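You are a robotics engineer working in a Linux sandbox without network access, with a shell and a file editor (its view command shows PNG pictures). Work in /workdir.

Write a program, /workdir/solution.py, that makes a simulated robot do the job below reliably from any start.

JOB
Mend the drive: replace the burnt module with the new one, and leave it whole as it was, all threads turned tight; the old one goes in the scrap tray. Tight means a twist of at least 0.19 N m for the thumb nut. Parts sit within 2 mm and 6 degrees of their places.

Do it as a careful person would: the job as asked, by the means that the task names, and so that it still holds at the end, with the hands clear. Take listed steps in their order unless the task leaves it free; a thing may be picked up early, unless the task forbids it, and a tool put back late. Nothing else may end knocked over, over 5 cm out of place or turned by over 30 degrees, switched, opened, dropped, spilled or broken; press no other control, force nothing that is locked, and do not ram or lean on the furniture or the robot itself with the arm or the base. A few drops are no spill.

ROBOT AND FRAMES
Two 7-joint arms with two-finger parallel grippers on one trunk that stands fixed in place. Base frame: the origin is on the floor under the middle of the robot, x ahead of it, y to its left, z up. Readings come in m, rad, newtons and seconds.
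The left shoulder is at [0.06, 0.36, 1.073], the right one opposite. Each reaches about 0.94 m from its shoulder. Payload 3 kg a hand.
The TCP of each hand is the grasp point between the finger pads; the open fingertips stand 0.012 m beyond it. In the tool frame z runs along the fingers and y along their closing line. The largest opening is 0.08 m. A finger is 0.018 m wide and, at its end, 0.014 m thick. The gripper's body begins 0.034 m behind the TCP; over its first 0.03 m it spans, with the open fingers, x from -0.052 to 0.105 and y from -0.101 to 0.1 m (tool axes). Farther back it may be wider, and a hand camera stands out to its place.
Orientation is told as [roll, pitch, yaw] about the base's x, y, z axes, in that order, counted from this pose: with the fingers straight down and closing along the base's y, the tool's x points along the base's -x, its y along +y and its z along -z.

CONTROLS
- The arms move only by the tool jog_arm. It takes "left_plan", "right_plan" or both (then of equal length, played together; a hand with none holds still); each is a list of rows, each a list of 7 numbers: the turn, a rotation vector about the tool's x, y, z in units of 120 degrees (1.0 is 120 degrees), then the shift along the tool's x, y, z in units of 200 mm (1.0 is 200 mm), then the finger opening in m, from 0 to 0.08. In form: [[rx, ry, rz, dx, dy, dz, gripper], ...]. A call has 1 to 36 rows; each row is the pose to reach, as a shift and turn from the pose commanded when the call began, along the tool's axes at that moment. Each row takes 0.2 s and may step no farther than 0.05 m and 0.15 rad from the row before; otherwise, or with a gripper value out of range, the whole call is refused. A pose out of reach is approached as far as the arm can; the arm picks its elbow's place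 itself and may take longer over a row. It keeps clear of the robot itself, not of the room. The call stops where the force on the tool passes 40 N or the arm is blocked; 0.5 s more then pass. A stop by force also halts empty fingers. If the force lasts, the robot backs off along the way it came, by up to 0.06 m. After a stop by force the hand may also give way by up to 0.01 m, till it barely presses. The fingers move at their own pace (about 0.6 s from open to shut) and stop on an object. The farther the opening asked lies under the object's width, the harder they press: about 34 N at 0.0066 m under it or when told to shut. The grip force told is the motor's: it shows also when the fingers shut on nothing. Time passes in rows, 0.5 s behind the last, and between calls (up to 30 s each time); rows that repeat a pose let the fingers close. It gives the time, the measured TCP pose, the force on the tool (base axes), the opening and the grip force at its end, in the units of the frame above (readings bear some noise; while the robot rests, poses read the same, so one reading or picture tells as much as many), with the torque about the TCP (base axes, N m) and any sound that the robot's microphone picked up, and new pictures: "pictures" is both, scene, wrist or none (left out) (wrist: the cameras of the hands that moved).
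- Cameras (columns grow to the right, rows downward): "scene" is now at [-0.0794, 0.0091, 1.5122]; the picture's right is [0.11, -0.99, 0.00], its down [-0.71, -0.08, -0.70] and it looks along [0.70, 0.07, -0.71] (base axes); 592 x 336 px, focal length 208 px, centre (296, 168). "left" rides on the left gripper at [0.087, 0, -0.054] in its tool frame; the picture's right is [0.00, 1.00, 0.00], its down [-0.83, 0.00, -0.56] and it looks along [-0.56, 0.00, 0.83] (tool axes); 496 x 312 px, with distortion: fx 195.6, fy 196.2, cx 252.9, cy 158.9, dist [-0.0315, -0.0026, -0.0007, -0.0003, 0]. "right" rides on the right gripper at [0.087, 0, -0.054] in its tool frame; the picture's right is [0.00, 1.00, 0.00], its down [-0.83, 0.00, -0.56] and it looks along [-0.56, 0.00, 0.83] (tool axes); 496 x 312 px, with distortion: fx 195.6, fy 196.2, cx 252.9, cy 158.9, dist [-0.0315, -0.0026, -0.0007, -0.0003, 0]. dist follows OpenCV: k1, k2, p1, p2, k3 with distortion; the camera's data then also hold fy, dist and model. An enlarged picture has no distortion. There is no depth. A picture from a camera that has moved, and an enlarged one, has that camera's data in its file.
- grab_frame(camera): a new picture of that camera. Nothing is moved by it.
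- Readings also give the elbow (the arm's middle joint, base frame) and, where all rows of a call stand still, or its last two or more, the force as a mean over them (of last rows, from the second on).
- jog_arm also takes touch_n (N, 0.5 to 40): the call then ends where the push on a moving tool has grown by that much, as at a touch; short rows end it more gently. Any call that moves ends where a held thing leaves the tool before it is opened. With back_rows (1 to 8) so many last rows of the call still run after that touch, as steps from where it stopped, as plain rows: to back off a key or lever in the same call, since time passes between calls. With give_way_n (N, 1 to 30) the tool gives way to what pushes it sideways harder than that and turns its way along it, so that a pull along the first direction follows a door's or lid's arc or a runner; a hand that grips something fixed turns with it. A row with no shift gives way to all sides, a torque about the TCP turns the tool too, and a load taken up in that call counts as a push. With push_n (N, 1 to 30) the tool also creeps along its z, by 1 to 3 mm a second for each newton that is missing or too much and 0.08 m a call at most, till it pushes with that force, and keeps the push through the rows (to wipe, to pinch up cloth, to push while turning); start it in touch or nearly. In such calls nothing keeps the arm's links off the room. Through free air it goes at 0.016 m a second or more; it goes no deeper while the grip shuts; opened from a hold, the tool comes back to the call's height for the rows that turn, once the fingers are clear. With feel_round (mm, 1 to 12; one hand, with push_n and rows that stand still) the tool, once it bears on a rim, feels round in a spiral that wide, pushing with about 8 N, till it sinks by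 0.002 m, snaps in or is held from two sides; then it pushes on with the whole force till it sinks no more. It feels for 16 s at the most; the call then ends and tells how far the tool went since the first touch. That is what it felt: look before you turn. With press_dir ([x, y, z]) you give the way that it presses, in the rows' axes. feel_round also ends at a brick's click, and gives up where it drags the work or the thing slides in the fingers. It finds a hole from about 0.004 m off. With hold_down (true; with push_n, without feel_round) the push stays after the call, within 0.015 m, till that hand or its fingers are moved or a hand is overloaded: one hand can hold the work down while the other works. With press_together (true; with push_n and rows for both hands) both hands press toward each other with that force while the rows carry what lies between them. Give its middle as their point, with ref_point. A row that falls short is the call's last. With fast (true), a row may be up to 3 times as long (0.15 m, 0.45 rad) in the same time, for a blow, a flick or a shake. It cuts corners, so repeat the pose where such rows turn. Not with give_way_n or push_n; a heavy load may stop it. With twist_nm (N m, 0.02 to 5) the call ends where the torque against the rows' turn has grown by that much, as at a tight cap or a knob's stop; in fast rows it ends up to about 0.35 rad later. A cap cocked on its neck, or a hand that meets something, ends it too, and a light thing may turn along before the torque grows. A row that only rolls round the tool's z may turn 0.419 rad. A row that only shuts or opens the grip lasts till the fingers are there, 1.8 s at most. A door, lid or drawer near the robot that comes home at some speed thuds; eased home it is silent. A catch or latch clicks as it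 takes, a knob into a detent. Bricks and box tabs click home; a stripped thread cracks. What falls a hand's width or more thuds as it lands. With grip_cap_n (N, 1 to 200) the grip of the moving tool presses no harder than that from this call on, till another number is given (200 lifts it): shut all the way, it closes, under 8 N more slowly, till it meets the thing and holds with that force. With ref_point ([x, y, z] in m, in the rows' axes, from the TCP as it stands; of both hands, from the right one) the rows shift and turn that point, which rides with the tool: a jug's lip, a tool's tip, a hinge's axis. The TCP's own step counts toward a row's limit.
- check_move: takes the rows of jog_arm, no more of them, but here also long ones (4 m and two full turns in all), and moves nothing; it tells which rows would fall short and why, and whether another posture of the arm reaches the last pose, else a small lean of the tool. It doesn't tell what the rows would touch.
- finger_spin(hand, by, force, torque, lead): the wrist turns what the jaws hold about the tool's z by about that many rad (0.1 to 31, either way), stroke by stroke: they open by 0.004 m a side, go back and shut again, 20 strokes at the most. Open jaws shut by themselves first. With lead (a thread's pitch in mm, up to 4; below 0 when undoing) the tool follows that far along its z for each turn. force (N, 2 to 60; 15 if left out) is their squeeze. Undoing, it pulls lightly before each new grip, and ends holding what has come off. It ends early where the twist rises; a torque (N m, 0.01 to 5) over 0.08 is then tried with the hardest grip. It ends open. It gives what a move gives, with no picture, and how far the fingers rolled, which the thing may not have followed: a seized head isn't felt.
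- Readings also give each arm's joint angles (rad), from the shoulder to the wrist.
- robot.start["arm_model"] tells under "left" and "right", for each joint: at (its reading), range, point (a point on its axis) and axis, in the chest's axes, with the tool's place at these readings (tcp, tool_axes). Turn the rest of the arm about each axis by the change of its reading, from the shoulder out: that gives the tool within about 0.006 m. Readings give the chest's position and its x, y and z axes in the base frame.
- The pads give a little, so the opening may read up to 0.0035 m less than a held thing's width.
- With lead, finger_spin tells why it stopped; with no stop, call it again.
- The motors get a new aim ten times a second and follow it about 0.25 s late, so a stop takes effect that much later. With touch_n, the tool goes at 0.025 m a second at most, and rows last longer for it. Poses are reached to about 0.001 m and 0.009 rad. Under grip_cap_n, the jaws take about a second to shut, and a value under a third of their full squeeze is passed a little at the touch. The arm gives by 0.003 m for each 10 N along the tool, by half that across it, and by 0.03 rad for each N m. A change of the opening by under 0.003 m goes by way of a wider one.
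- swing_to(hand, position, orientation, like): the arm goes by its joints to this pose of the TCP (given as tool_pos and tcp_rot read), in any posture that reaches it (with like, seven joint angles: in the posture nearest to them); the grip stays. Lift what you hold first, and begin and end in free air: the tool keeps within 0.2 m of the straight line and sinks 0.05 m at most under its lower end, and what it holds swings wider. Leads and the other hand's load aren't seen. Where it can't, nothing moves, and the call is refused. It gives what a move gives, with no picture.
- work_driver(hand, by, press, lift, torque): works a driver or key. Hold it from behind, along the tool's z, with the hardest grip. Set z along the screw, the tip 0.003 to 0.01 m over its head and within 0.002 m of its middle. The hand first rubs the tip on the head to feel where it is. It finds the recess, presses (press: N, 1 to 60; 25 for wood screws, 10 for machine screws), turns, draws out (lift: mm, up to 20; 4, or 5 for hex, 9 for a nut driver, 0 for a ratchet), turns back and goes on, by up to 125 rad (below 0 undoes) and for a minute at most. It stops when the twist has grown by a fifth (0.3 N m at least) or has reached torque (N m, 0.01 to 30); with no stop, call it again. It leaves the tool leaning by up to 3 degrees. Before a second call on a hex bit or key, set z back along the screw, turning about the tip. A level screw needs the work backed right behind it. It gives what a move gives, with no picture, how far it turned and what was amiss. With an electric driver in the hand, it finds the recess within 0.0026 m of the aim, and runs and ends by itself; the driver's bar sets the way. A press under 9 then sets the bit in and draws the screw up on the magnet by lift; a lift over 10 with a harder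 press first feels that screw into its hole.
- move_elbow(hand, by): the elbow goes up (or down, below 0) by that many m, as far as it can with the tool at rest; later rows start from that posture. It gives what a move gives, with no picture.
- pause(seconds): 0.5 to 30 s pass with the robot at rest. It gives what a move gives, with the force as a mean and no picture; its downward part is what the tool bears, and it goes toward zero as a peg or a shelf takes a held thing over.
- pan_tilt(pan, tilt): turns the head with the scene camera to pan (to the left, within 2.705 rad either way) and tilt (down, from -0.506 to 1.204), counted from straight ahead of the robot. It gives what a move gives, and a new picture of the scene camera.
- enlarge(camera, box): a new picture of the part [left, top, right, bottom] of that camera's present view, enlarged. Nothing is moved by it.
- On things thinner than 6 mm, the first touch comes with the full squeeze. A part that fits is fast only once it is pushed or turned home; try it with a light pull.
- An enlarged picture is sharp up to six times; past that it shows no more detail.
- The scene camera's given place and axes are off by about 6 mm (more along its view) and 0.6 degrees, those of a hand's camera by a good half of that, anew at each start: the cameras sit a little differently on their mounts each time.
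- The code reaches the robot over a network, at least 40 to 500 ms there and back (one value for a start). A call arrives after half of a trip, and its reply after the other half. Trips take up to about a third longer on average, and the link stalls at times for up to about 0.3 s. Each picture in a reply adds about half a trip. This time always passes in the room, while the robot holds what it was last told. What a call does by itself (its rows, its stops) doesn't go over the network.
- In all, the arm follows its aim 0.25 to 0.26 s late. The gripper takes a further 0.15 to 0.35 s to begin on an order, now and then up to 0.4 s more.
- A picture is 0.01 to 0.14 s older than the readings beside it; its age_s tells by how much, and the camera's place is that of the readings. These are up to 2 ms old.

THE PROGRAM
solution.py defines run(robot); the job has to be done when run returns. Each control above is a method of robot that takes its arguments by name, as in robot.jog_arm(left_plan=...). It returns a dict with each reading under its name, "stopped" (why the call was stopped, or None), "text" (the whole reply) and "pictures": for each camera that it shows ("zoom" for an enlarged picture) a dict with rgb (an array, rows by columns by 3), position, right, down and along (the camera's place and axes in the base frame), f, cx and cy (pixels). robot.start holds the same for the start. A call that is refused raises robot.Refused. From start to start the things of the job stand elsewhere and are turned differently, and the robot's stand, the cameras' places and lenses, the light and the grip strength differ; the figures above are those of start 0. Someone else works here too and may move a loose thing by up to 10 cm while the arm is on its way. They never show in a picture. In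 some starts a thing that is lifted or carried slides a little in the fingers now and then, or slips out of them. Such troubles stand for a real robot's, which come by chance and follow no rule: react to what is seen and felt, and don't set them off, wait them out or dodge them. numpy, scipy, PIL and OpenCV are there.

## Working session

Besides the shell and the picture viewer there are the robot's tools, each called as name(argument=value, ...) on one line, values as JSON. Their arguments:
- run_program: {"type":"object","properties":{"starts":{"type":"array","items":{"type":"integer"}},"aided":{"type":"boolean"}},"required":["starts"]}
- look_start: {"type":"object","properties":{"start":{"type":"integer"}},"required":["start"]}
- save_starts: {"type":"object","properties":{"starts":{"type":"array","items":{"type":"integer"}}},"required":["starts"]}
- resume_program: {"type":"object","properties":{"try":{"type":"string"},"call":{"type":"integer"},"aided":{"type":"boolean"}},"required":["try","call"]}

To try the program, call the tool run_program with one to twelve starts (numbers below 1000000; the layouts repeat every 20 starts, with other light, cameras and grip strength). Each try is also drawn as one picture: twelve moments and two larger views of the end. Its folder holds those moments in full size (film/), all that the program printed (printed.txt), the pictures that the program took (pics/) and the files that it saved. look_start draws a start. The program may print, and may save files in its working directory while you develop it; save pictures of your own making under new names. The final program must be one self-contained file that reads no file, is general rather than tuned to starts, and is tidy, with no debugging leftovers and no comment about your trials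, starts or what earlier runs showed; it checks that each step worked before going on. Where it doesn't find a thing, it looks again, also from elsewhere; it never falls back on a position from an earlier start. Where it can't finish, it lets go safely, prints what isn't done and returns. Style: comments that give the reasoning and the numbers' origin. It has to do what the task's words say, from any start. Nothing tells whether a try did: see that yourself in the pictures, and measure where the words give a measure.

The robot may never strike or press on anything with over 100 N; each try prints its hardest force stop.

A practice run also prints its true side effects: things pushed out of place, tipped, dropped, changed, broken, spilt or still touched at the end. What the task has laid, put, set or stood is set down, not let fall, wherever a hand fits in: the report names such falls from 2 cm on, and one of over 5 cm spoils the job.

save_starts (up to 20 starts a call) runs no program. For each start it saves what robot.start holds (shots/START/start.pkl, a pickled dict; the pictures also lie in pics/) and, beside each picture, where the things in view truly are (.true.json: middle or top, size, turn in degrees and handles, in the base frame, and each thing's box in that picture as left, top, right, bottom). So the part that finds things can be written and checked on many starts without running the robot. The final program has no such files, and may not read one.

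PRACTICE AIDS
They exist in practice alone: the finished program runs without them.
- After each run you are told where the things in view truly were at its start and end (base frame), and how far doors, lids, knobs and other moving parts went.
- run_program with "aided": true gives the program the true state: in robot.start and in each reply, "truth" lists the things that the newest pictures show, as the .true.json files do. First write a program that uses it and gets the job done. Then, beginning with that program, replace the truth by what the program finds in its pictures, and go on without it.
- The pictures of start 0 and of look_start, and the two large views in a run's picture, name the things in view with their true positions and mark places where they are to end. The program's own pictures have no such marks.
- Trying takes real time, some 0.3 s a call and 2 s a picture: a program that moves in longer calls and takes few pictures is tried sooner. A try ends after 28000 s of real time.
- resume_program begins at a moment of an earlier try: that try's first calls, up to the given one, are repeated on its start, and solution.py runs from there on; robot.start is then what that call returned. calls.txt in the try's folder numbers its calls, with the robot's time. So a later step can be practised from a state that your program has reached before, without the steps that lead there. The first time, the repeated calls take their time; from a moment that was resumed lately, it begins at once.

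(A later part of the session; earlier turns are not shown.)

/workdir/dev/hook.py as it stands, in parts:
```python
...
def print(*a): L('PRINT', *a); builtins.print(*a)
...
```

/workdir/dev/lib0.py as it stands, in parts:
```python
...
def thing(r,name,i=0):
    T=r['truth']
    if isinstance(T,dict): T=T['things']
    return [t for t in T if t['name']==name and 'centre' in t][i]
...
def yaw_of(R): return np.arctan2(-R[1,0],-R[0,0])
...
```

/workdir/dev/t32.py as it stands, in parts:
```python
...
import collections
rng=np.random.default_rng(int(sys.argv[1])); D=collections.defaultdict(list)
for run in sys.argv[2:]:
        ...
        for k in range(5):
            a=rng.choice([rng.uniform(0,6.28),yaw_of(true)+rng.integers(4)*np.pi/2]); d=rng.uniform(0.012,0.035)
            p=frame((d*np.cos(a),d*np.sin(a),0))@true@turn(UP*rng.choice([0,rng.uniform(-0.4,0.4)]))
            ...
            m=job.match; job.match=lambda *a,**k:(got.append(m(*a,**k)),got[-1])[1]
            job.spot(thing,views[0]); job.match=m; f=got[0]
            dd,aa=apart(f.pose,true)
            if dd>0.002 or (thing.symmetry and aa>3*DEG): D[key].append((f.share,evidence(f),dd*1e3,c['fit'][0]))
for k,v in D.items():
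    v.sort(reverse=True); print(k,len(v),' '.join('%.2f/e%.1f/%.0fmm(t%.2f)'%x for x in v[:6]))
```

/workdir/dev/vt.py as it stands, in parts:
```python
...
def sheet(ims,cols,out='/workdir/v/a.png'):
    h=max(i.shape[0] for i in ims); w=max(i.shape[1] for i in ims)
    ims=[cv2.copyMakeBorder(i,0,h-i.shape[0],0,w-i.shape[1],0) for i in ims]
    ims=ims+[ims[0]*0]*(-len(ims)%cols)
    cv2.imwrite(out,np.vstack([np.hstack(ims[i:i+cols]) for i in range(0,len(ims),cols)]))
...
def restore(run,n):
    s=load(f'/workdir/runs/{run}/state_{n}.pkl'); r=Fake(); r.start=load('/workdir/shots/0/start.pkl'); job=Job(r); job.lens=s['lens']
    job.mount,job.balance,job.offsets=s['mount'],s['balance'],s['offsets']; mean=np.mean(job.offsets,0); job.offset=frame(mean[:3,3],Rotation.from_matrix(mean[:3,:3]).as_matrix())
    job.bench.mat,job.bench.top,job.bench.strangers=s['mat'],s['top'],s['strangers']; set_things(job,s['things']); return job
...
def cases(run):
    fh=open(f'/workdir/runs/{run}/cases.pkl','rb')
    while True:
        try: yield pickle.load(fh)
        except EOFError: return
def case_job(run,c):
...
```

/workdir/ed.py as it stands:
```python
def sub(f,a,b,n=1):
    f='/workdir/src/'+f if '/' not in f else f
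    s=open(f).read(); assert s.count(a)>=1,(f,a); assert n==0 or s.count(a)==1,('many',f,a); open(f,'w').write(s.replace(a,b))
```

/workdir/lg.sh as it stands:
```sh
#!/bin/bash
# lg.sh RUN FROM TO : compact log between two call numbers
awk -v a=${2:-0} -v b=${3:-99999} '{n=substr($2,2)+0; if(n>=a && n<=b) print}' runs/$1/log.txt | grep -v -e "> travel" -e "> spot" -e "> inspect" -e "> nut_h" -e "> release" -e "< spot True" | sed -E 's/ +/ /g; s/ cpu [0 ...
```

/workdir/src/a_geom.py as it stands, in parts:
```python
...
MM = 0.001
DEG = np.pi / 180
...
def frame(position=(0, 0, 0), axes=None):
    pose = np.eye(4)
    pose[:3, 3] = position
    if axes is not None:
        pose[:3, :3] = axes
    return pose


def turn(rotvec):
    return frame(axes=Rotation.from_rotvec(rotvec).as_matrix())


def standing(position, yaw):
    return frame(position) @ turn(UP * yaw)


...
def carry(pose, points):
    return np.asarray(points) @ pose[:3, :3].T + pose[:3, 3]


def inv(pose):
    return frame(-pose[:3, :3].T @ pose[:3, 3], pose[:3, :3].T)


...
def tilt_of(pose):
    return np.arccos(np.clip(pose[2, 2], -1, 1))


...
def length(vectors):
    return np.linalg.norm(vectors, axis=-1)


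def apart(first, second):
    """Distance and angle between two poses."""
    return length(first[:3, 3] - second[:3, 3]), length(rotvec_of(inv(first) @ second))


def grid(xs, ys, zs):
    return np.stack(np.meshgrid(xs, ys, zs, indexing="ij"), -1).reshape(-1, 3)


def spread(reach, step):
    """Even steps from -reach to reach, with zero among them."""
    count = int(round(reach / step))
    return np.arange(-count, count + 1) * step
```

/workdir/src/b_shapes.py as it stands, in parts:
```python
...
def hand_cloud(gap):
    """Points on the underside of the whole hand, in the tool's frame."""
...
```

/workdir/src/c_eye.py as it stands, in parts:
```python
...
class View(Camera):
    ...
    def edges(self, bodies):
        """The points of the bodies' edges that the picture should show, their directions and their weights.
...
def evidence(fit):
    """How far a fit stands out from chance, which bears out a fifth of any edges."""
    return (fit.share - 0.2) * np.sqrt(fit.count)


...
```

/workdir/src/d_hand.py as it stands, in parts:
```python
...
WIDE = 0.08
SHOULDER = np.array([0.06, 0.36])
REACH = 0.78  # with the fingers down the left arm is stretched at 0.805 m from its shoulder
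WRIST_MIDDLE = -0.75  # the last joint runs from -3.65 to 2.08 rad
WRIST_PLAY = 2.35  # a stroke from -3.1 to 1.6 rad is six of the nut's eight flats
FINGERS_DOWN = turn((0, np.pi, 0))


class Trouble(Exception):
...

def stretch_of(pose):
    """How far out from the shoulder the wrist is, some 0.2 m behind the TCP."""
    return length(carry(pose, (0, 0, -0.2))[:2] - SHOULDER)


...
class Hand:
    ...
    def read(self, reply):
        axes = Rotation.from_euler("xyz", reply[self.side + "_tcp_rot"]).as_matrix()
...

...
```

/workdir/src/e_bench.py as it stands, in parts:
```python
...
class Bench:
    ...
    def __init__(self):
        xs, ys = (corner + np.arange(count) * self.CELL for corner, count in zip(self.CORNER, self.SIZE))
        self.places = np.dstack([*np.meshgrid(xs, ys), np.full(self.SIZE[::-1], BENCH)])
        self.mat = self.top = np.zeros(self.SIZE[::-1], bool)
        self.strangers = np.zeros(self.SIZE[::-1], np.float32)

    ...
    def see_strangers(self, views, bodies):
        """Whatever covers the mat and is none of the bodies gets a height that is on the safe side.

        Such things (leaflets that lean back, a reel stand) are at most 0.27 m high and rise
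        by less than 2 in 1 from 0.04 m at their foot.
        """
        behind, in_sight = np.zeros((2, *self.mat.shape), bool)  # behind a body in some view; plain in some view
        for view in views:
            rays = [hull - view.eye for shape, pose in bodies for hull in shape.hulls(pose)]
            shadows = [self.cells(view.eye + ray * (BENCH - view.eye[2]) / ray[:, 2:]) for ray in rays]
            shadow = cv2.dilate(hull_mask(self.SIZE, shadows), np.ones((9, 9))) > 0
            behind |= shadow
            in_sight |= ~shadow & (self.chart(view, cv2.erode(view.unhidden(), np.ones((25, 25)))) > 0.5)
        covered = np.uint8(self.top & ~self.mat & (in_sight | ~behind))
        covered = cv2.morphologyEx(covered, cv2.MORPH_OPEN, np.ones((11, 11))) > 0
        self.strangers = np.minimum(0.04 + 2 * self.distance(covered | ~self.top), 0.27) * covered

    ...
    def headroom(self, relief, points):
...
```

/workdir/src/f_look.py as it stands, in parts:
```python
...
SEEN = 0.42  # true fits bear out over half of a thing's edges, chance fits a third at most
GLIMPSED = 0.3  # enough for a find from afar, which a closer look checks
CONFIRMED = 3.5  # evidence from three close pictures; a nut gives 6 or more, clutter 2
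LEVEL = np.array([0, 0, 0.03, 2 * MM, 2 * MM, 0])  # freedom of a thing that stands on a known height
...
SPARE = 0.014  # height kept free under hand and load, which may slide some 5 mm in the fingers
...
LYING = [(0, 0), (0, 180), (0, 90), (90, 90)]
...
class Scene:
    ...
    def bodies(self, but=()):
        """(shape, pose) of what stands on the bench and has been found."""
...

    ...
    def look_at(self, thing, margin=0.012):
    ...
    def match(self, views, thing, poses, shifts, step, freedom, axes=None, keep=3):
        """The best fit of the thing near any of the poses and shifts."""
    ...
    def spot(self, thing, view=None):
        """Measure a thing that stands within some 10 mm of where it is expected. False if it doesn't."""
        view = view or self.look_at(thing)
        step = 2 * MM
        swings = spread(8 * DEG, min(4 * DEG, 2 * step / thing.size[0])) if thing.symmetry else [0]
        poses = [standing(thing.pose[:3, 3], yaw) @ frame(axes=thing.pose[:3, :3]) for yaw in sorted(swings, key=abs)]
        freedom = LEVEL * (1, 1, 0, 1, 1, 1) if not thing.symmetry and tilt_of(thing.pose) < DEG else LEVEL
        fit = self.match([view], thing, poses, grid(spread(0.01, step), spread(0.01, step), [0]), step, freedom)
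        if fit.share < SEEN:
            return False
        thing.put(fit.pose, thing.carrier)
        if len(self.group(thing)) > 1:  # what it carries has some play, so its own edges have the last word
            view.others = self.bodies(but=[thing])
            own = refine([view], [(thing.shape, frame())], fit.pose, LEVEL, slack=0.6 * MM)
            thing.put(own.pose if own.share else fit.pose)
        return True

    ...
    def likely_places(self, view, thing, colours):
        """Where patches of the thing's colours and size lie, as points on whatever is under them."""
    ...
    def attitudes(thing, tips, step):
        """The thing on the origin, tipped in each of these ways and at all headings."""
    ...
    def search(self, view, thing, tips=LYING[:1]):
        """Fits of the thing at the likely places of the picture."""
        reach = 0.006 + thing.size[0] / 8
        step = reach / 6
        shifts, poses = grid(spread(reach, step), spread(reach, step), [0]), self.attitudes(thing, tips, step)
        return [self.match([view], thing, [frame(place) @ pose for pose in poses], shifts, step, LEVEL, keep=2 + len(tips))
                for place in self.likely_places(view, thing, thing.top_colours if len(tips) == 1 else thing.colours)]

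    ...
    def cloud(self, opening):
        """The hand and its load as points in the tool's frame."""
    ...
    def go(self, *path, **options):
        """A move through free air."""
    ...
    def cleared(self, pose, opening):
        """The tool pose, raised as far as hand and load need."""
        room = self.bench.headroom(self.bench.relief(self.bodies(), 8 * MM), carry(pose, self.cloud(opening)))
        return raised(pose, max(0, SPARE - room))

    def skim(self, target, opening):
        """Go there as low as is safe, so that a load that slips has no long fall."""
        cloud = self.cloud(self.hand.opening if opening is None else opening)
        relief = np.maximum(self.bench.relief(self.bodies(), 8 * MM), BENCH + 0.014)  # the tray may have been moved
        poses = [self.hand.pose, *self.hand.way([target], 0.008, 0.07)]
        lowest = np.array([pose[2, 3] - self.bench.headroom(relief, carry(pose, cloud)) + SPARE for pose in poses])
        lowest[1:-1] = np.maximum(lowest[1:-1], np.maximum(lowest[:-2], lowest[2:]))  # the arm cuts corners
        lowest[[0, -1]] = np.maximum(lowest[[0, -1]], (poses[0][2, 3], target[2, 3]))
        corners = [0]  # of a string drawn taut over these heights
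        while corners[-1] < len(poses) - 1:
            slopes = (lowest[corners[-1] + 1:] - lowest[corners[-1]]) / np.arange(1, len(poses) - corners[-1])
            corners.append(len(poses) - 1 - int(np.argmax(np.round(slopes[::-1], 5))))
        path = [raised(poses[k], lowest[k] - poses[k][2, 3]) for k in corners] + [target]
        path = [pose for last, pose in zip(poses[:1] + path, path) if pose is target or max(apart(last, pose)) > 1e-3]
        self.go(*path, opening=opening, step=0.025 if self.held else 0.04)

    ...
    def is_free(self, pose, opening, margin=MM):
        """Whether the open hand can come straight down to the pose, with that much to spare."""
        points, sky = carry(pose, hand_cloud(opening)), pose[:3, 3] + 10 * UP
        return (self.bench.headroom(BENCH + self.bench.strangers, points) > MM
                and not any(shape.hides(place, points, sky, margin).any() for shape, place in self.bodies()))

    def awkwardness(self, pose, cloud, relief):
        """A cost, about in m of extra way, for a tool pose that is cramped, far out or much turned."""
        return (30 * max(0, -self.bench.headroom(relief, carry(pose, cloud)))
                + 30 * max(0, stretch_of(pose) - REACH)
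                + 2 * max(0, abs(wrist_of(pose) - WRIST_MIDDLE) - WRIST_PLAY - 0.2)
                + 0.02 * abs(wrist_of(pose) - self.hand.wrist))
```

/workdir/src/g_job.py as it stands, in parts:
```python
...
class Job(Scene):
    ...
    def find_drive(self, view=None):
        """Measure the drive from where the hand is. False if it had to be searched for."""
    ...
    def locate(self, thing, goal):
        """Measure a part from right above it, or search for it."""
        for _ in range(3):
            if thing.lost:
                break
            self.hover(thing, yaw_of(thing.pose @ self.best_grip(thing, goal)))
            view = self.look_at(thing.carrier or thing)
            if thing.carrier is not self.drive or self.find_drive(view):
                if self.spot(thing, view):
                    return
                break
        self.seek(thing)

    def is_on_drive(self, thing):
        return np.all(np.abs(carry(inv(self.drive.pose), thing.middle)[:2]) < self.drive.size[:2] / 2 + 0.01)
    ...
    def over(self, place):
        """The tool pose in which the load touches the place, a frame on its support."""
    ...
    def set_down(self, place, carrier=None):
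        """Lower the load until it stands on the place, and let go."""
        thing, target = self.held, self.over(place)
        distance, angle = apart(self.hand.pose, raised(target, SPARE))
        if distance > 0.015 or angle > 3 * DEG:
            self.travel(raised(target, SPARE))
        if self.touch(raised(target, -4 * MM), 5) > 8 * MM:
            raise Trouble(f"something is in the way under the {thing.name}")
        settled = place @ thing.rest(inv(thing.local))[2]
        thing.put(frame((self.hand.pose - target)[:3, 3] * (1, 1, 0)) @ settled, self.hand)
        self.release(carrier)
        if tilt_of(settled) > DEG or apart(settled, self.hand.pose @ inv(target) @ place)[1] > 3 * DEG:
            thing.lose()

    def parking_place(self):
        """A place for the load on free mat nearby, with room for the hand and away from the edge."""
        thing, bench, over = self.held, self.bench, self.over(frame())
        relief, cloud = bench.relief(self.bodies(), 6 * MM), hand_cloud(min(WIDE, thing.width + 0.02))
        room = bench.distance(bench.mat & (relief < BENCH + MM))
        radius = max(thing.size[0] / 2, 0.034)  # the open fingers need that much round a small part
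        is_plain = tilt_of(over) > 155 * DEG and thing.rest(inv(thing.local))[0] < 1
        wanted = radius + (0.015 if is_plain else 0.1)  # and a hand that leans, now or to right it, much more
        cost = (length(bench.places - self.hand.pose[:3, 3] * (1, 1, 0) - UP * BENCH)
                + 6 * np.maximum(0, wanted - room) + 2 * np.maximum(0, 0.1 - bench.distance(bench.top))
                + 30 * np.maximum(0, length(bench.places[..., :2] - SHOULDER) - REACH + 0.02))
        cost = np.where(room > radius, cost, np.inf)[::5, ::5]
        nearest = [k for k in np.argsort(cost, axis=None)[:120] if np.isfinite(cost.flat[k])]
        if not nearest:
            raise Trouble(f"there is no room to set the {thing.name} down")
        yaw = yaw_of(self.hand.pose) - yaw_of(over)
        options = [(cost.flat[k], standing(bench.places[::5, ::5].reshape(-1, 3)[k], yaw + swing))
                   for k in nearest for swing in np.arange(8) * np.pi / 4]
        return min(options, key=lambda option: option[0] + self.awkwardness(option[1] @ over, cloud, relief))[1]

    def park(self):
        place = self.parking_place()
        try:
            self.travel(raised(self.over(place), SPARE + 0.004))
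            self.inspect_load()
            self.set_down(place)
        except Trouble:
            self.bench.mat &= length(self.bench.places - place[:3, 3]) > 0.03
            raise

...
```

```bash
cd /workdir; cat > /tmp/e.py <<'EOF'
from ed import sub
sub('f_look.py', '''        """Measure a thing that stands within some 10 mm of where it is expected. False if it doesn't."""
        view = view or self.look_at(thing)
        step = 2 * MM
        swings = spread(8 * DEG, min(4 * DEG, 2 * step / thing.size[0])) if thing.symmetry else [0]
        poses = [standing(thing.pose[:3, 3], yaw) @ frame(axes=thing.pose[:3, :3]) for yaw in sorted(swings, key=abs)]
        freedom = LEVEL * (1, 1, 0, 1, 1, 1) if not thing.symmetry and tilt_of(thing.pose) < DEG else LEVEL
        fit = self.match([view], thing, poses, grid(spread(0.01, step), spread(0.01, step), [0]), step, freedom)
        if fit.share < SEEN:
            return False
''', '''        """Measure a thing that stands about where it is expected. False if it doesn't.

        A grille or a tray that is shifted still fits half of its edges. So the scan is wide, and it is
        made anew round a fit that lies far out.
        """
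        view = view or self.look_at(thing)
        step = 2 * MM
        swings = spread(8 * DEG, min(4 * DEG, 2 * step / thing.size[0])) if thing.symmetry else [0]
        freedom = LEVEL * (1, 1, 0, 1, 1, 1) if not thing.symmetry and tilt_of(thing.pose) < DEG else LEVEL
        shifts = grid(*[spread(0.006 + thing.size[0] / 6, step)] * 2, [0])
        pose = thing.pose
        for _ in range(3):
            poses = [standing(pose[:3, 3], yaw) @ frame(axes=pose[:3, :3]) for yaw in sorted(swings, key=abs)]
            fit = self.match([view], thing, poses, shifts, step, freedom)
            if not fit.share or np.all(np.array(apart(fit.pose, pose)) < (5 * MM, 5 * DEG)):
                break
            pose = fit.pose
        if fit.share < (EXPECTED if apart(fit.pose, thing.pose)[0] < 2.5 * MM else SEEN):
            return False
''')
sub('f_look.py', '''GLIMPSED = 0.3 ''', '''EXPECTED = 0.35  # enough for a fit just where the thing stood; deep shade takes some of the edges
GLIMPSED = 0.3 ''')
EOF
PYTHONPATH=. python /tmp/e.py
sed -i 's/d=rng.uniform(0.012,0.035)/d=rng.uniform(0.012,0.06)/; s/job.spot(thing,views\[0\]); job.match=m; f=got\[0\]/t0=time.process_time(); ok=job.spot(thing,views[0]); job.match=m; f=got[-1]; T[key].append((time.process_time()-t0)\/len(got))/; s/D=collections.defaultdict(list)/D=collections.defaultdict(list); T=collections.defaultdict(list)/; s/D\[key\].append((f.share,/D[key].append((f.share+ok,/; s/print(k,len(v),/print(k,len(v),"of",len(T[k]),"cpu %.2f"%np.mean(T[k]),/' dev/t32.py
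(python dev/t32.py 1 040_start112 040_start113 040_start100 040_start117 038_start28 038_start35 > /tmp/o1.txt 2>&1 & python dev/t32.py 2 040_start101 040_start102 040_start109 040_start118 038_start26 038_start30 > /tmp/o2.txt 2>&1; wait); cat /tmp/o1.txt; echo; cat /tmp/o2.txt
```

```text
finger_guard 10 of 60 cpu 0.28 1.77/e12.7/12mm(t0.41) 1.77/e12.7/12mm(t0.41) 1.77/e12.7/12mm(t0.41) 1.77/e12.7/12mm(t0.41) 1.77/e12.7/12mm(t0.41) 1.56/e7.9/3mm(t0.81)
burnt_module 31 of 55 cpu 0.18 1.47/e3.7/3mm(t0.66) 0.35/e1.7/28mm(t0.75) 0.34/e1.7/38mm(t0.68) 0.30/e1.5/64mm(t0.64) 0.27/e1.0/38mm(t0.50) 0.25/e0.7/19mm(t0.68)
new_module 36 of 60 cpu 0.18 0.38/e1.8/27mm(t0.57) 0.37/e1.7/27mm(t0.74) 0.36/e2.0/28mm(t0.73) 0.20/e-0.1/27mm(t0.78) 0.16/e-0.5/21mm(t0.74) 0.16/e-0.6/26mm(t0.70)
nut 37 of 55 cpu 0.11 0.24/e0.4/7mm(t0.70) 0.24/e0.3/6mm(t0.70) 0.22/e0.2/6mm(t0.70) 0.19/e-0.1/7mm(t0.66) 0.02/e-1.7/26mm(t0.67) 0.01/e-1.8/25mm(t0.74)
scrap_tray 5 of 60 cpu 0.24 1.48/e3.8/2mm(t0.46) 1.48/e3.8/2mm(t0.46) 0.37/e2.0/47mm(t0.68) 0.37/e2.0/47mm(t0.68) 0.36/e2.0/47mm(t0.65)
drive 4 of 60 cpu 0.93 0.31/e3.5/8mm(t0.64) 0.22/e0.6/11mm(t0.63) 0.20/e-0.1/53mm(t0.50) 0.16/e-1.2/128mm(t0.50)
drive_held 2 of 60 cpu 0.74 1.45/e5.9/2mm(t0.44) 0.26/e1.6/4mm(t0.60)
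fan 10 of 60 cpu 0.27 0.35/e2.9/0mm(t0.70) 0.30/e1.8/55mm(t0.74) 0.29/e1.8/55mm(t0.74) 0.28/e1.4/55mm(t0.59) 0.26/e1.2/51mm(t0.62) 0.22/e0.4/55mm(t0.71)
heat_sink 9 of 60 cpu 0.30 1.50/e6.1/2mm(t0.48) 1.50/e6.1/2mm(t0.48) 1.50/e6.1/2mm(t0.48) 1.50/e6.0/2mm(t0.48) 0.35/e3.2/14mm(t0.61) 0.32/e2.4/12mm(t0.51)

drive 3 of 60 cpu 0.97 0.27/e2.4/3mm(t0.57) 0.18/e-0.4/57mm(t0.60) 0.14/e-2.1/63mm(t0.58)
heat_sink 6 of 60 cpu 0.29 1.45/e5.1/2mm(t0.50) 0.35/e3.0/8mm(t0.61) 0.35/e3.0/10mm(t0.60) 0.28/e1.6/5mm(t0.50) 0.27/e1.4/8mm(t0.46) 0.24/e0.7/45mm(t0.53)
fan 15 of 60 cpu 0.27 0.34/e2.8/0mm(t0.72) 0.32/e2.4/0mm(t0.68) 0.28/e1.5/54mm(t0.68) 0.27/e1.4/55mm(t0.68) 0.27/e1.3/53mm(t0.74) 0.24/e0.8/33mm(t0.64)
finger_guard 2 of 60 cpu 0.30 0.30/e2.3/2mm(t0.79) 0.19/e-0.2/54mm(t0.81)
drive_held 1 of 60 cpu 0.84 0.19/e-0.3/6mm(t0.55)
scrap_tray 2 of 60 cpu 0.23 0.31/e1.5/28mm(t0.49) 0.22/e0.2/72mm(t0.72)
new_module 36 of 60 cpu 0.17 1.70/e7.0/3mm(t0.66) 1.68/e6.7/3mm(t0.66) 1.65/e6.2/3mm(t0.79) 1.52/e4.5/5mm(t0.79) 1.46/e3.0/28mm(t0.75) 1.45/e3.5/9mm(t0.74)
burnt_module 39 of 60 cpu 0.16 1.53/e4.9/3mm(t0.56) 0.34/e1.8/29mm(t0.70) 0.33/e1.9/37mm(t0.70) 0.33/e1.7/29mm(t0.70) 0.33/e1.7/42mm(t0.61) 0.29/e1.2/30mm(t0.64)
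nut 40 of 60 cpu 0.11 0.35/e0.6/64mm(t0.68) 0.26/e0.3/60mm(t0.68) 0.25/e0.5/7mm(t0.68) 0.23/e0.3/7mm(t0.71) 0.22/e0.2/7mm(t0.70) 0.16/e-0.2/65mm(t0.71)
```

```bash
cd /workdir; grep -A14 "m077_.*first_nut" runs/040_start117/log.txt | grep -e match -e "<" | cut -c1-150; grep -A14 "m057_.*heat" runs/040_start109/log.txt | grep -e match -e "<" | cut -c1-150;  grep -A14 "m104_.*guard" runs/038_start39/log.txt | grep -e match -e "<" | cut -c1-150
```

```text
 477.8 #272         match m077_272_first_nut 0.00 n86 e-1.9 (690.0 -20.5 740.0 y32.3 t0.0)  cpu 0.2
 477.8 #272       < spot False (689.7 -20.5 740.0 y32.3 t0.0) 
 479.7 #274           match m078_274_drive 0.60 n676 e10.3 (681.4 119.3 740.0 y-80.6 t0.0)  cpu 0.6
 479.7 #274         < spot True (681.1 119.4 740.0 y-80.5 t0.0) 
 479.7 #274         match m079_274_first_nut 0.62 n75 e3.7 (615.6 -10.3 740.0 y0.0 t0.0)  cpu 0.5
 479.7 #274         match m080_274_first_nut 0.40 n85 e1.8 (714.1 56.2 790.1 y-166.0 t90.0)  cpu 0.5
 479.7 #274         match m081_274_first_nut 0.25 n57 e0.4 (631.0 -216.3 757.0 y93.9 t90.0)  cpu 0.5
 479.7 #274         match m082_274_first_nut 0.31 n36 e0.7 (769.9 -399.8 740.0 y0.0 t0.0)  cpu 0.6
 479.7 #274         match m083_274_first_nut 0.28 n58 e0.6 (760.1 -158.4 819.4 y126.5 t90.0)  cpu 0.5
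 479.7 #275         match m084_275_first_nut 0.00 n86 e-1.9 (680.7 -14.8 740.2 y32.3 t0.9)  cpu 0.2
 479.7 #275         match m085_275_first_nut 0.48 n89 e2.6 (615.7 -10.5 740.0 y-0.0 t0.0)  cpu 0.6
 362.7 #178       match m057_178_heat_sink 0.13 n416 e-1.3 (732.4 260.6 740.0 y-150.7 t0.0)  cpu 0.3
 362.7 #178     < spot False (720.9 269.3 740.0 y-148.5 t0.0) 
 366.3 #180         match m058_180_drive 0.61 n759 e11.3 (702.2 77.3 740.0 y-148.4 t0.0)  cpu 0.6
 366.3 #180       < spot True (702.2 77.3 740.0 y-148.4 t0.0) 
 366.3 #180       match m059_180_heat_sink 0.58 n377 e7.4 (771.7 274.6 740.0 y29.7 t0.0)  cpu 2.0
 366.3 #180       match m060_180_heat_sink 0.31 n226 e1.7 (947.3 482.6 784.0 y131.3 t90.0)  cpu 2.0
 366.3 #180       match m061_180_heat_sink 0.27 n364 e1.4 (911.6 400.5 852.0 y-95.6 t90.0)  cpu 2.3
 366.3 #180       match m062_180_heat_sink 0.20 n176 e0.1 (1101.7 85.7 740.0 y115.2 t0.0)  cpu 2.1
 366.3 #180       match m063_180_heat_sink 0.62 n83 e3.8 (1011.7 -52.6 784.0 y-137.7 t90.0)  cpu 1.9
 366.3 #181       match m064_181_heat_sink 0.13 n469 e-1.5 (729.8 260.9 738.3 y-149.1 t3.7)  cpu 0.3
 366.3 #181       match m065_181_heat_sink 0.46 n461 e5.5 (772.6 274.8 740.0 y29.8 t0.0)  cpu 2.1
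 808.3 #336       match m104_336_finger_guard 0.26 n491 e1.4 (571.9 -42.8 740.0 y-151.0 t0.0) ERR [ 0.9 -1.8  0. ] y-3.0 tilt 0 cpu 0.4
 808.3 #336     < spot False (580.2 -50.4 740.0 y-160.5 t0.0) ERR [ 9.2 -9.4  0. ] y-12.5 tilt 0
 813.1 #338         match m105_338_drive 0.53 n1152 e11.3 (755.5 72.2 740.0 y-160.3 t0.0) ERR [0.5 0.2 0. ] y-0.3 tilt 0 cpu 0.9
 813.1 #338       < spot True (755.7 72.3 740.0 y-160.2 t0.0) ERR [0.7 0.3 0. ] y-0.2 tilt 0
 813.1 #338       match m106_338_finger_guard 0.67 n436 e9.8 (570.8 -40.6 740.0 y32.5 t0.0) ERR [-0.2  0.4  0. ] y0.5 tilt 0 cpu 2.5
 813.1 #338       match m107_338_finger_guard 0.37 n116 e1.9 (1159.7 -106.0 750.0 y-6.7 t180.0) ERR [588.7 -65.    0. ] y-38.7 tilt 0 cpu 1.7
 813.1 #339       match m108_339_finger_guard 0.23 n518 e0.7 (574.3 -48.1 738.7 y-159.1 t2.0) ERR [ 3.2 -7.3 -1.3] y-11.1 tilt 0 cpu 0.3
 813.1 #339       match m109_339_finger_guard 0.75 n526 e12.7 (570.8 -40.7 740.0 y32.4 t0.0) ERR [-0.2  0.3  0. ] y0.4 tilt 0 cpu 2.5
```

```bash
cd /workdir; cat > /tmp/e.py <<'EOF'
from ed import sub
sub('g_job.py', '''            if thing.carrier is not self.drive or self.find_drive(view):
                if self.spot(thing, view):
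                    return
                break
''', '''            if thing.carrier is not self.drive or self.find_drive(view):
                expected = thing.pose
                if not self.spot(thing, view):
                    break
                if apart(expected, thing.pose)[0] < 5 * MM:  # else the picture may have cut it off
                    return
''')
EOF
PYTHONPATH=. python /tmp/e.py; cat > dev/t33.py <<'EOF'
exec(open('/workdir/dev/vt.py').read())
def search(self, view, thing, k, n):
    reach = 0.006 + thing.size[0] / k
    step = reach / n
    shifts, poses = grid(spread(reach, step), spread(reach, step), [0]), self.attitudes(thing, LYING[:1], step)
    return [(place,self.match([view], thing, [frame(place) @ pose for pose in poses], shifts, step, LEVEL, keep=3))
            for place in self.likely_places(view, thing, thing.top_colours)[:2]]
for run in sys.argv[1:]:
    n=min(int(f.split('_')[-1][:-4]) for f in glob.glob(f'runs/{run}/state_[0-9]*.pkl'))
    job0=restore(run,n); done=set(); out=[]
    for c in cases(run):
        call=c['views'][0][0]
        if c['thing']!=0 or call in done or len(c['a'][1])!=169: continue
        done.add(call); job,views,thing=case_job(run,c); job.bench=job0.bench
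        if job.drive.local is None or call<20: true=job0.drive.pose
        else: true=job.drive.pose
        r=[]
        for k,m in ((8,6),(4,10)):
            t=time.process_time(); F=search(job,views[0],job.drive,k,m)
            if not F: r.append('none'); continue
            p,f=max(F,key=lambda x:evidence(x[1])); r.append('%.2f/%.0fmm/%.1fs'%(f.share,apart(f.pose,true)[0]*1e3,time.process_time()-t))
        out.append('#%d off%.0f '%(call,min(length(p[:2]-true[:2,3]) for p,f in F)*1e3 if F else -1)+' '.join(r))
    print(run,' | '.join(out),flush=True)
EOF
(python dev/t33.py 040_start112 040_start113 040_start100 040_start117 040_start104 040_start107 038_start28 038_start35 038_start23 > /tmp/o1.txt 2>&1 & python dev/t33.py 040_start101 040_start102 040_start109 040_start118 040_start114 040_start116 038_start26 038_start30 038_start25 038_start31 038_start39 > /tmp/o2.txt 2>&1; wait); cat /tmp/o1.txt /tmp/o2.txt
```

```text
040_start112 #4 off41 0.26/30mm/6.3s 0.50/4mm/6.4s | #6 off78 0.18/52mm/3.1s 0.19/86mm/3.1s | #8 off32 0.47/5mm/3.5s 0.47/5mm/3.7s | #193 off34 0.26/12mm/3.4s 0.57/1mm/3.5s | #195 off9 0.60/1mm/2.8s 0.60/1mm/3.1s | #228 off34 0.29/5mm/2.8s 0.58/1mm/3.4s | #230 off9 0.61/1mm/3.2s 0.61/1mm/3.6s | #260 off34 0.26/12mm/3.1s 0.58/1mm/3.3s | #262 off9 0.60/1mm/2.6s 0.60/1mm/2.7s | #292 off34 0.27/12mm/2.7s 0.59/0mm/2.8s | #294 off8 0.60/1mm/2.4s 0.61/1mm/2.7s | #326 off34 0.27/12mm/2.6s 0.58/0mm/2.7s | #328 off9 0.61/1mm/2.3s 0.61/1mm/2.5s
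040_start113 #4 off43 0.31/17mm/2.4s 0.54/5mm/2.4s | #6 off17 0.47/3mm/2.4s 0.47/3mm/2.4s
040_start100 #4 off17 0.51/2mm/4.6s 0.50/2mm/5.1s | #6 off34 0.53/2mm/2.4s 0.53/2mm/3.0s
040_start117 #4 off37 0.35/12mm/3.2s 0.54/3mm/3.3s | #6 off13 0.46/2mm/3.3s 0.46/2mm/3.5s
040_start104 #4 off26 0.60/3mm/5.4s 0.59/3mm/5.1s | #6 off50 0.30/15mm/2.6s 0.57/5mm/2.6s
040_start107 #4 off32 0.39/6mm/4.9s 0.62/2mm/5.5s | #6 off43 0.58/4mm/3.2s 0.58/4mm/3.4s
038_start28 #4 off58 0.26/35mm/3.2s 0.52/5mm/3.4s | #6 off24 0.53/6mm/6.4s 0.53/6mm/6.6s
038_start35 #4 off51 0.22/58mm/3.3s 0.49/3mm/3.3s | #6 off19 0.53/4mm/3.3s 0.53/4mm/3.0s
038_start23 #4 off44 0.30/26mm/5.4s 0.54/5mm/5.5s | #6 off31 0.54/6mm/5.0s 0.54/6mm/4.9s
040_start101 #4 off18 0.57/4mm/6.3s 0.57/4mm/6.4s | #6 off22 0.61/2mm/3.1s 0.61/2mm/3.1s
040_start102 #4 off42 0.29/16mm/6.4s 0.55/4mm/6.3s | #6 off41 0.33/15mm/2.8s 0.52/4mm/2.9s
040_start109 #4 off52 0.28/36mm/2.7s 0.43/1mm/2.8s | #6 off18 0.51/1mm/4.0s 0.51/1mm/4.4s
040_start118 #4 off40 0.33/11mm/5.5s 0.52/4mm/5.2s | #6 off37 0.41/10mm/4.8s 0.60/4mm/4.8s
040_start114 #4 off27 0.53/4mm/2.3s 0.53/3mm/2.5s | #6 off80 0.20/59mm/2.5s 0.21/35mm/2.4s
040_start116 #4 off43 0.23/21mm/4.6s 0.49/7mm/4.7s | #6 off31 0.50/5mm/4.7s 0.50/5mm/5.0s
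038_start26 #4 off26 0.41/3mm/2.4s 0.41/3mm/2.5s | #6 off28 0.40/6mm/2.9s 0.40/5mm/3.3s
038_start30 #4 off61 0.24/39mm/3.2s 0.28/15mm/3.3s | #6 off23 0.55/5mm/6.2s 0.55/5mm/5.3s
038_start25 #4 off28 0.60/3mm/2.5s 0.60/3mm/2.6s | #6 off33 0.56/8mm/5.1s 0.56/8mm/5.3s
038_start31 #4 off21 0.48/6mm/3.1s 0.48/6mm/3.4s | #6 off30 0.55/4mm/3.3s 0.55/4mm/3.4s
038_start39 #4 off18 0.45/6mm/3.2s 0.45/6mm/3.3s | #6 off15 0.48/7mm/3.3s 0.48/7mm/3.3s
```

```bash
cd /workdir; grep -n "TROUBLE" runs/040_start102/log.txt | cut -c1-100; n=$(grep TROUBLE runs/040_start102/log.txt | head -1 | awk '{print substr($2,2)}'); ./lg.sh 040_start102 $((n-2)) $((n+75)) | grep -e "TROUBLE" -e "< confirm" -e "< loose" -e "< held" -e "> park" -e "> start_nut" -e "STOP" -e "touch_n': 5" | cut -c1-170
```

```text
684: 610.9 #348       !! TROUBLE the second nut slipped out of the fingers
768: 680.9 #387       !! TROUBLE the second nut slipped out of the fingers
608.1 #347 < held True second nut tool off grip [0.6 -0.1 -0.7] [-0. 0.1 0.] 
610.9 #348 jog n9 rz0.14 d [77.8 56.4 -93.1] g0.0 -> [682.4 231.3 866.7] j7 1.43 gap 0.1 F [0.9, 0.1, 1.1] Tz 0.0 STOP stopped in row 9 (left hand): the held thing left t
610.9 #348 !! TROUBLE the second nut slipped out of the fingers
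613.6 #350 > start_nut second nut
638.0 #359 < confirm True (716.3 261.9 739.7 y77.0 t1.2) 
638.0 #359 < loose (719.7 266.1 755.8 y-125.5 t169.9) lean 10 w 24.5 rest 0.00
658.2 #370 < held True second nut tool off grip [5.1 2.1 1.7] [2.2 -10.9 22.4] 
658.2 #370 > park
660.9 #372 < held True second nut tool off grip [5.1 2.1 1.7] [2.3 -10.9 22.4] 
664.5 #373 jog n12 rz0.00 d [3.1 -2.1 21.9] g0.0 {'touch_n': 5} -> [742.9 304.2 755.7] j7 -1.98 gap 24.8 F [0.0, -0.5, -0.2] Tz 0.03 TOUCH12ged by as muc 
678.4 #386 < held True second nut tool off grip [1. -0. 0.6] [0. -1.1 -0.] 
680.9 #387 jog n27 rz-2.89 d [-83.2 -40.5 -91.8] g0.0 -> [730. 287. 808.] j7 -1.07 gap 0.0 F [0.4, -0.3, -0.3] Tz -0.04 STOP stopped in row 8 (left hand): the held thing 
680.9 #387 !! TROUBLE the second nut slipped out of the fingers
683.6 #389 > start_nut second nut
706.7 #398 < confirm True (726.3 345.7 739.9 y106.2 t0.6) 
724.9 #408 < held True second nut tool off grip [1.4 -0.1 -0.6] [0. 0.4 -0.] 
733.9 #411 < held True second nut tool off grip [1.2 -0. -0.4] [0. 0.5 0.] 
739.8 #415 jog n7 rz0.01 d [-0.4 -0.2 9.8] g0.0 {'touch_n': 5} -> [676.1 223.4 844.6] j7 1.44 gap 23.3 F [-0.3, 1.1, -0.2] Tz 0.01 TOUCH7ged by as much 
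```

```bash
cd /workdir; cat > /tmp/e.py <<'EOF'
from ed import sub
sub('f_look.py', '''        reach = 0.006 + thing.size[0] / 8
        step = reach / 6
''', '''        reach, step = 0.006 + thing.size[0] / 4, MM + thing.size[0] / 48  # glare takes a part of the patch
''')
sub('d_hand.py', '''def stretch_of(pose):
    """How far out from the shoulder the wrist is, some 0.2 m behind the TCP."""
    return length(carry(pose, (0, 0, -0.2))[:2] - SHOULDER)
''', '''def wrist_middle(pose):
    """By the arm's model it lies 0.207 m behind the TCP, and from there 0.088 m aside, towards the shoulder."""
    aside = carry(inv(pose), (*SHOULDER, SHOULDER_HEIGHT))[:2]
    return carry(pose, (*(0.088 * aside / length(aside)), -0.207))


def stretch_of(pose):
    """How far the arm is stretched, told as the reach of an upright hand."""
    return length(wrist_middle(pose) - (*SHOULDER, SHOULDER_HEIGHT)) + 0.088


def underside(pose, cloud):
    """A cloud of points that rides on the tool, with those under the wrist's housing, in the base frame."""
    return np.vstack([carry(pose, cloud), wrist_middle(pose) + HOUSING])
''')
sub('d_hand.py', '''SHOULDER = np.array([0.06, 0.36])
''', '''SHOULDER, SHOULDER_HEIGHT = np.array([0.06, 0.36]), 1.073
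''')
sub('d_hand.py', '''FINGERS_DOWN = turn((0, np.pi, 0))
''', '''FINGERS_DOWN = turn((0, np.pi, 0))
HOUSING = grid(spread(0.07, 0.007), spread(0.07, 0.007), [-0.07])  # it reaches some 0.095 m from the wrist's middle
''')
sub('f_look.py', 'carry(pose, self.cloud(opening)))', 'underside(pose, self.cloud(opening)))')
sub('f_look.py', 'self.bench.headroom(relief, carry(pose, cloud)) + SPARE', 'self.bench.headroom(relief, underside(pose, cloud)) + SPARE')
sub('f_look.py', 'points, sky = carry(pose, hand_cloud(opening)),', 'points, sky = underside(pose, hand_cloud(opening)),')
sub('f_look.py', '-self.bench.headroom(relief, carry(pose, cloud)))', '-self.bench.headroom(relief, underside(pose, cloud)))')
sub('g_job.py', '''        """Lower the load until it stands on the place, and let go."""
        thing, target = self.held, self.over(place)
''', '''        """Lower the load until it stands on the place, and let go. The hand keeps its heading."""
        place = standing(place[:3, 3], yaw_of(self.hand.pose) - yaw_of(self.over(frame())))
        thing, target = self.held, self.over(place)
''')
sub('g_job.py', '''            self.bench.mat &= length(self.bench.places - place[:3, 3]) > 0.03
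''', '''            self.bench.shunned |= length(self.bench.places - place[:3, 3]) < 0.03
''')
sub('g_job.py', "cost = np.where(room > radius, cost, np.inf)[::5, ::5]", "cost = np.where(room > radius, cost + 0.5 * bench.shunned, np.inf)[::5, ::5]")
sub('e_bench.py', '''        self.mat = self.top = np.zeros(self.SIZE[::-1], bool)
''', '''        self.mat, self.top, self.shunned = np.zeros((3, *self.SIZE[::-1]), bool)  # shunned: setting down failed there
''')
sub('e_bench.py', '''        covered = cv2.morphologyEx(covered, cv2.MORPH_OPEN, np.ones((11, 11))) > 0
''', '''        large = cv2.morphologyEx(covered, cv2.MORPH_OPEN, np.ones((11, 11)))
        # Grey things mirror the mat in strips, so what lies close round them is taken in.
        covered = cv2.morphologyEx(covered & cv2.dilate(large, np.ones((25, 25))), cv2.MORPH_CLOSE, np.ones((13, 13))) > 0
''')
EOF
PYTHONPATH=. python /tmp/e.py; cat > dev/t34.py <<'EOF'
exec(open('/workdir/dev/vt.py').read())
ims=[]
for run in sys.argv[1:]:
    n=min(int(f.split('_')[-1][:-4]) for f in glob.glob(f'runs/{run}/state_[0-9]*.pkl'))
    job=restore(run,n); views={}
    for c in cases(run):
        if c['views'][0][0]>n: break
        if c['views'][0][0] not in views:
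            v=case_job(run,c)[1][0]; v.mount=job.mount; views[c['views'][0][0]]=v
    views=list(views.values()); old=job.bench.strangers.copy()
    job.bench.see_strangers(views,job.bodies()); b=job.bench
    im=np.dstack([(old>0)*120+b.top*20,b.mat*120+b.top*40,(b.strangers>0)*230]).astype(np.uint8)
    cv2.ellipse(im,(-20,480),(390,390),0,0,360,(255,255,0),1)
    ims.append(im[150:660,90:510][::-1].copy())
sheet(ims,4)
EOF
python dev/t34.py 040_start104 040_start112 040_start118 040_start102 040_start107 040_start100 040_start109 040_start116
```

```text
(no output)
```

View /workdir/v/a.png

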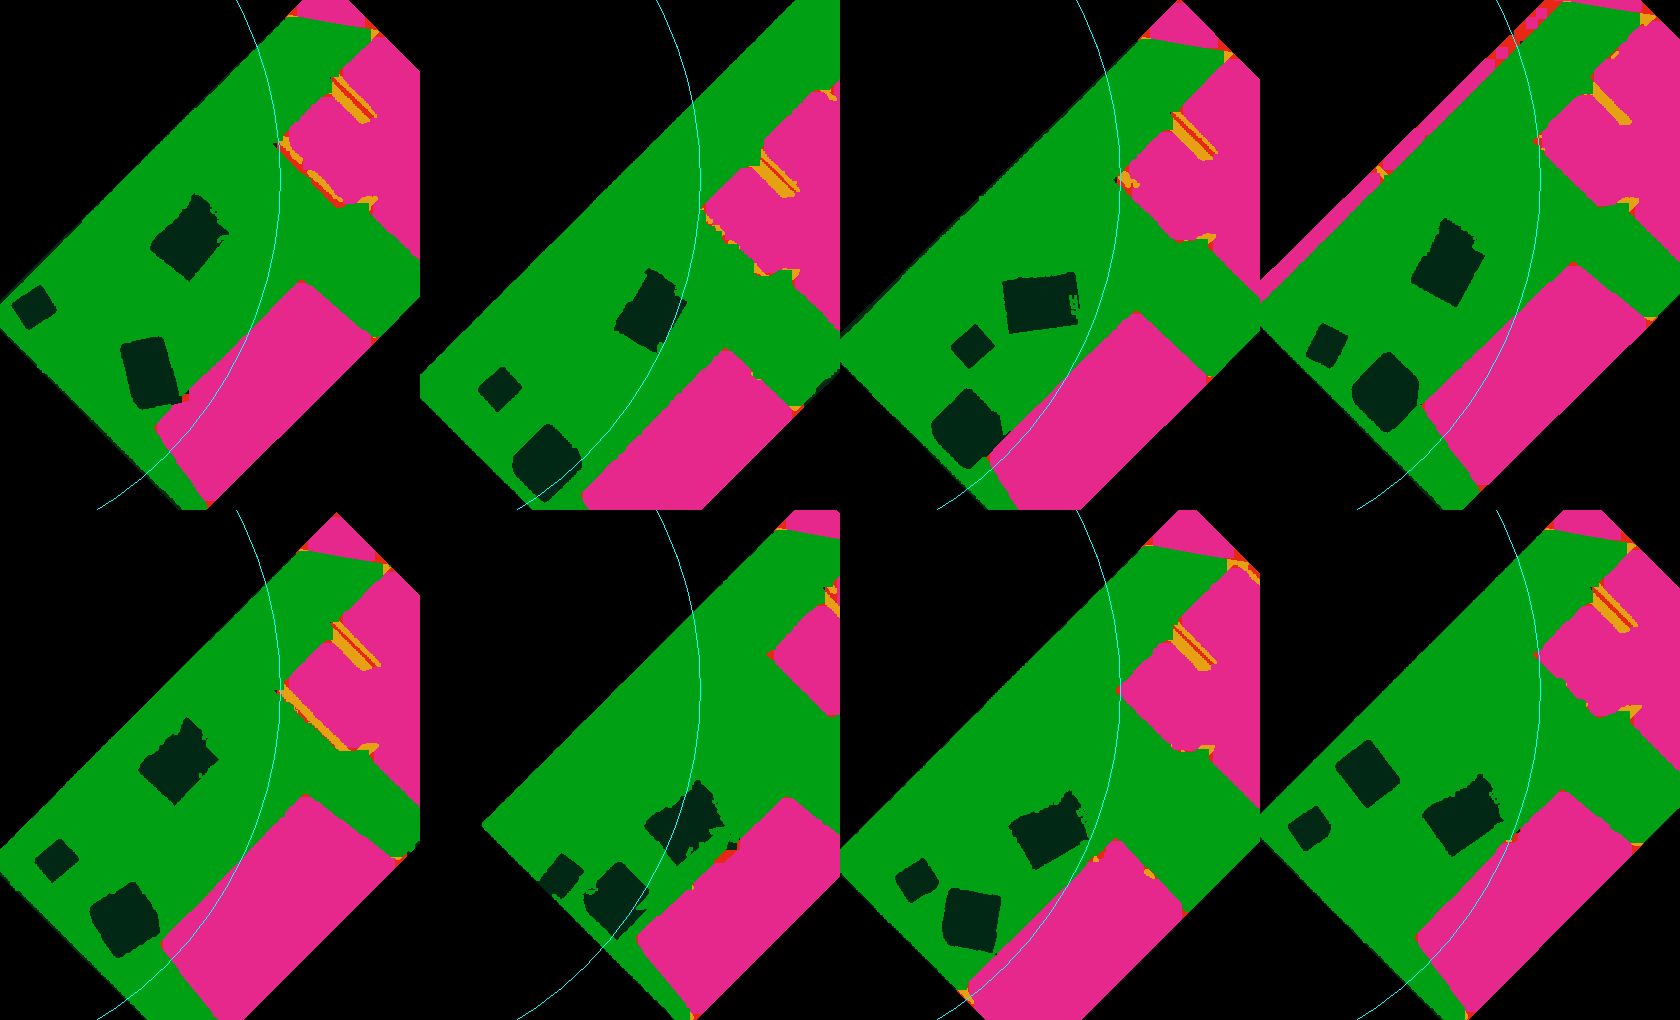

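```bash
cd /workdir; ls; ls runs | tail -5; wc -l src/*.py; cat build.sh
```

```text
__pycache__
build.sh
dev
ed.py
lg.sh
mont.py
old
pics
runs
shots
solution.py
src
start0
tab.py
tw.sh
v
040_start113
040_start114
040_start116
040_start117
040_start118
   87 src/a_geom.py
  218 src/b_shapes.py
  235 src/c_eye.py
  133 src/d_hand.py
  190 src/e_bench.py
  356 src/f_look.py
  652 src/g_job.py
 1871 total
#!/bin/bash
# build.sh [extra files]: joins the sources into solution.py
cd /workdir; cat src/*.py "$@" > solution.py; python -m py_compile solution.py && wc -l solution.py
```

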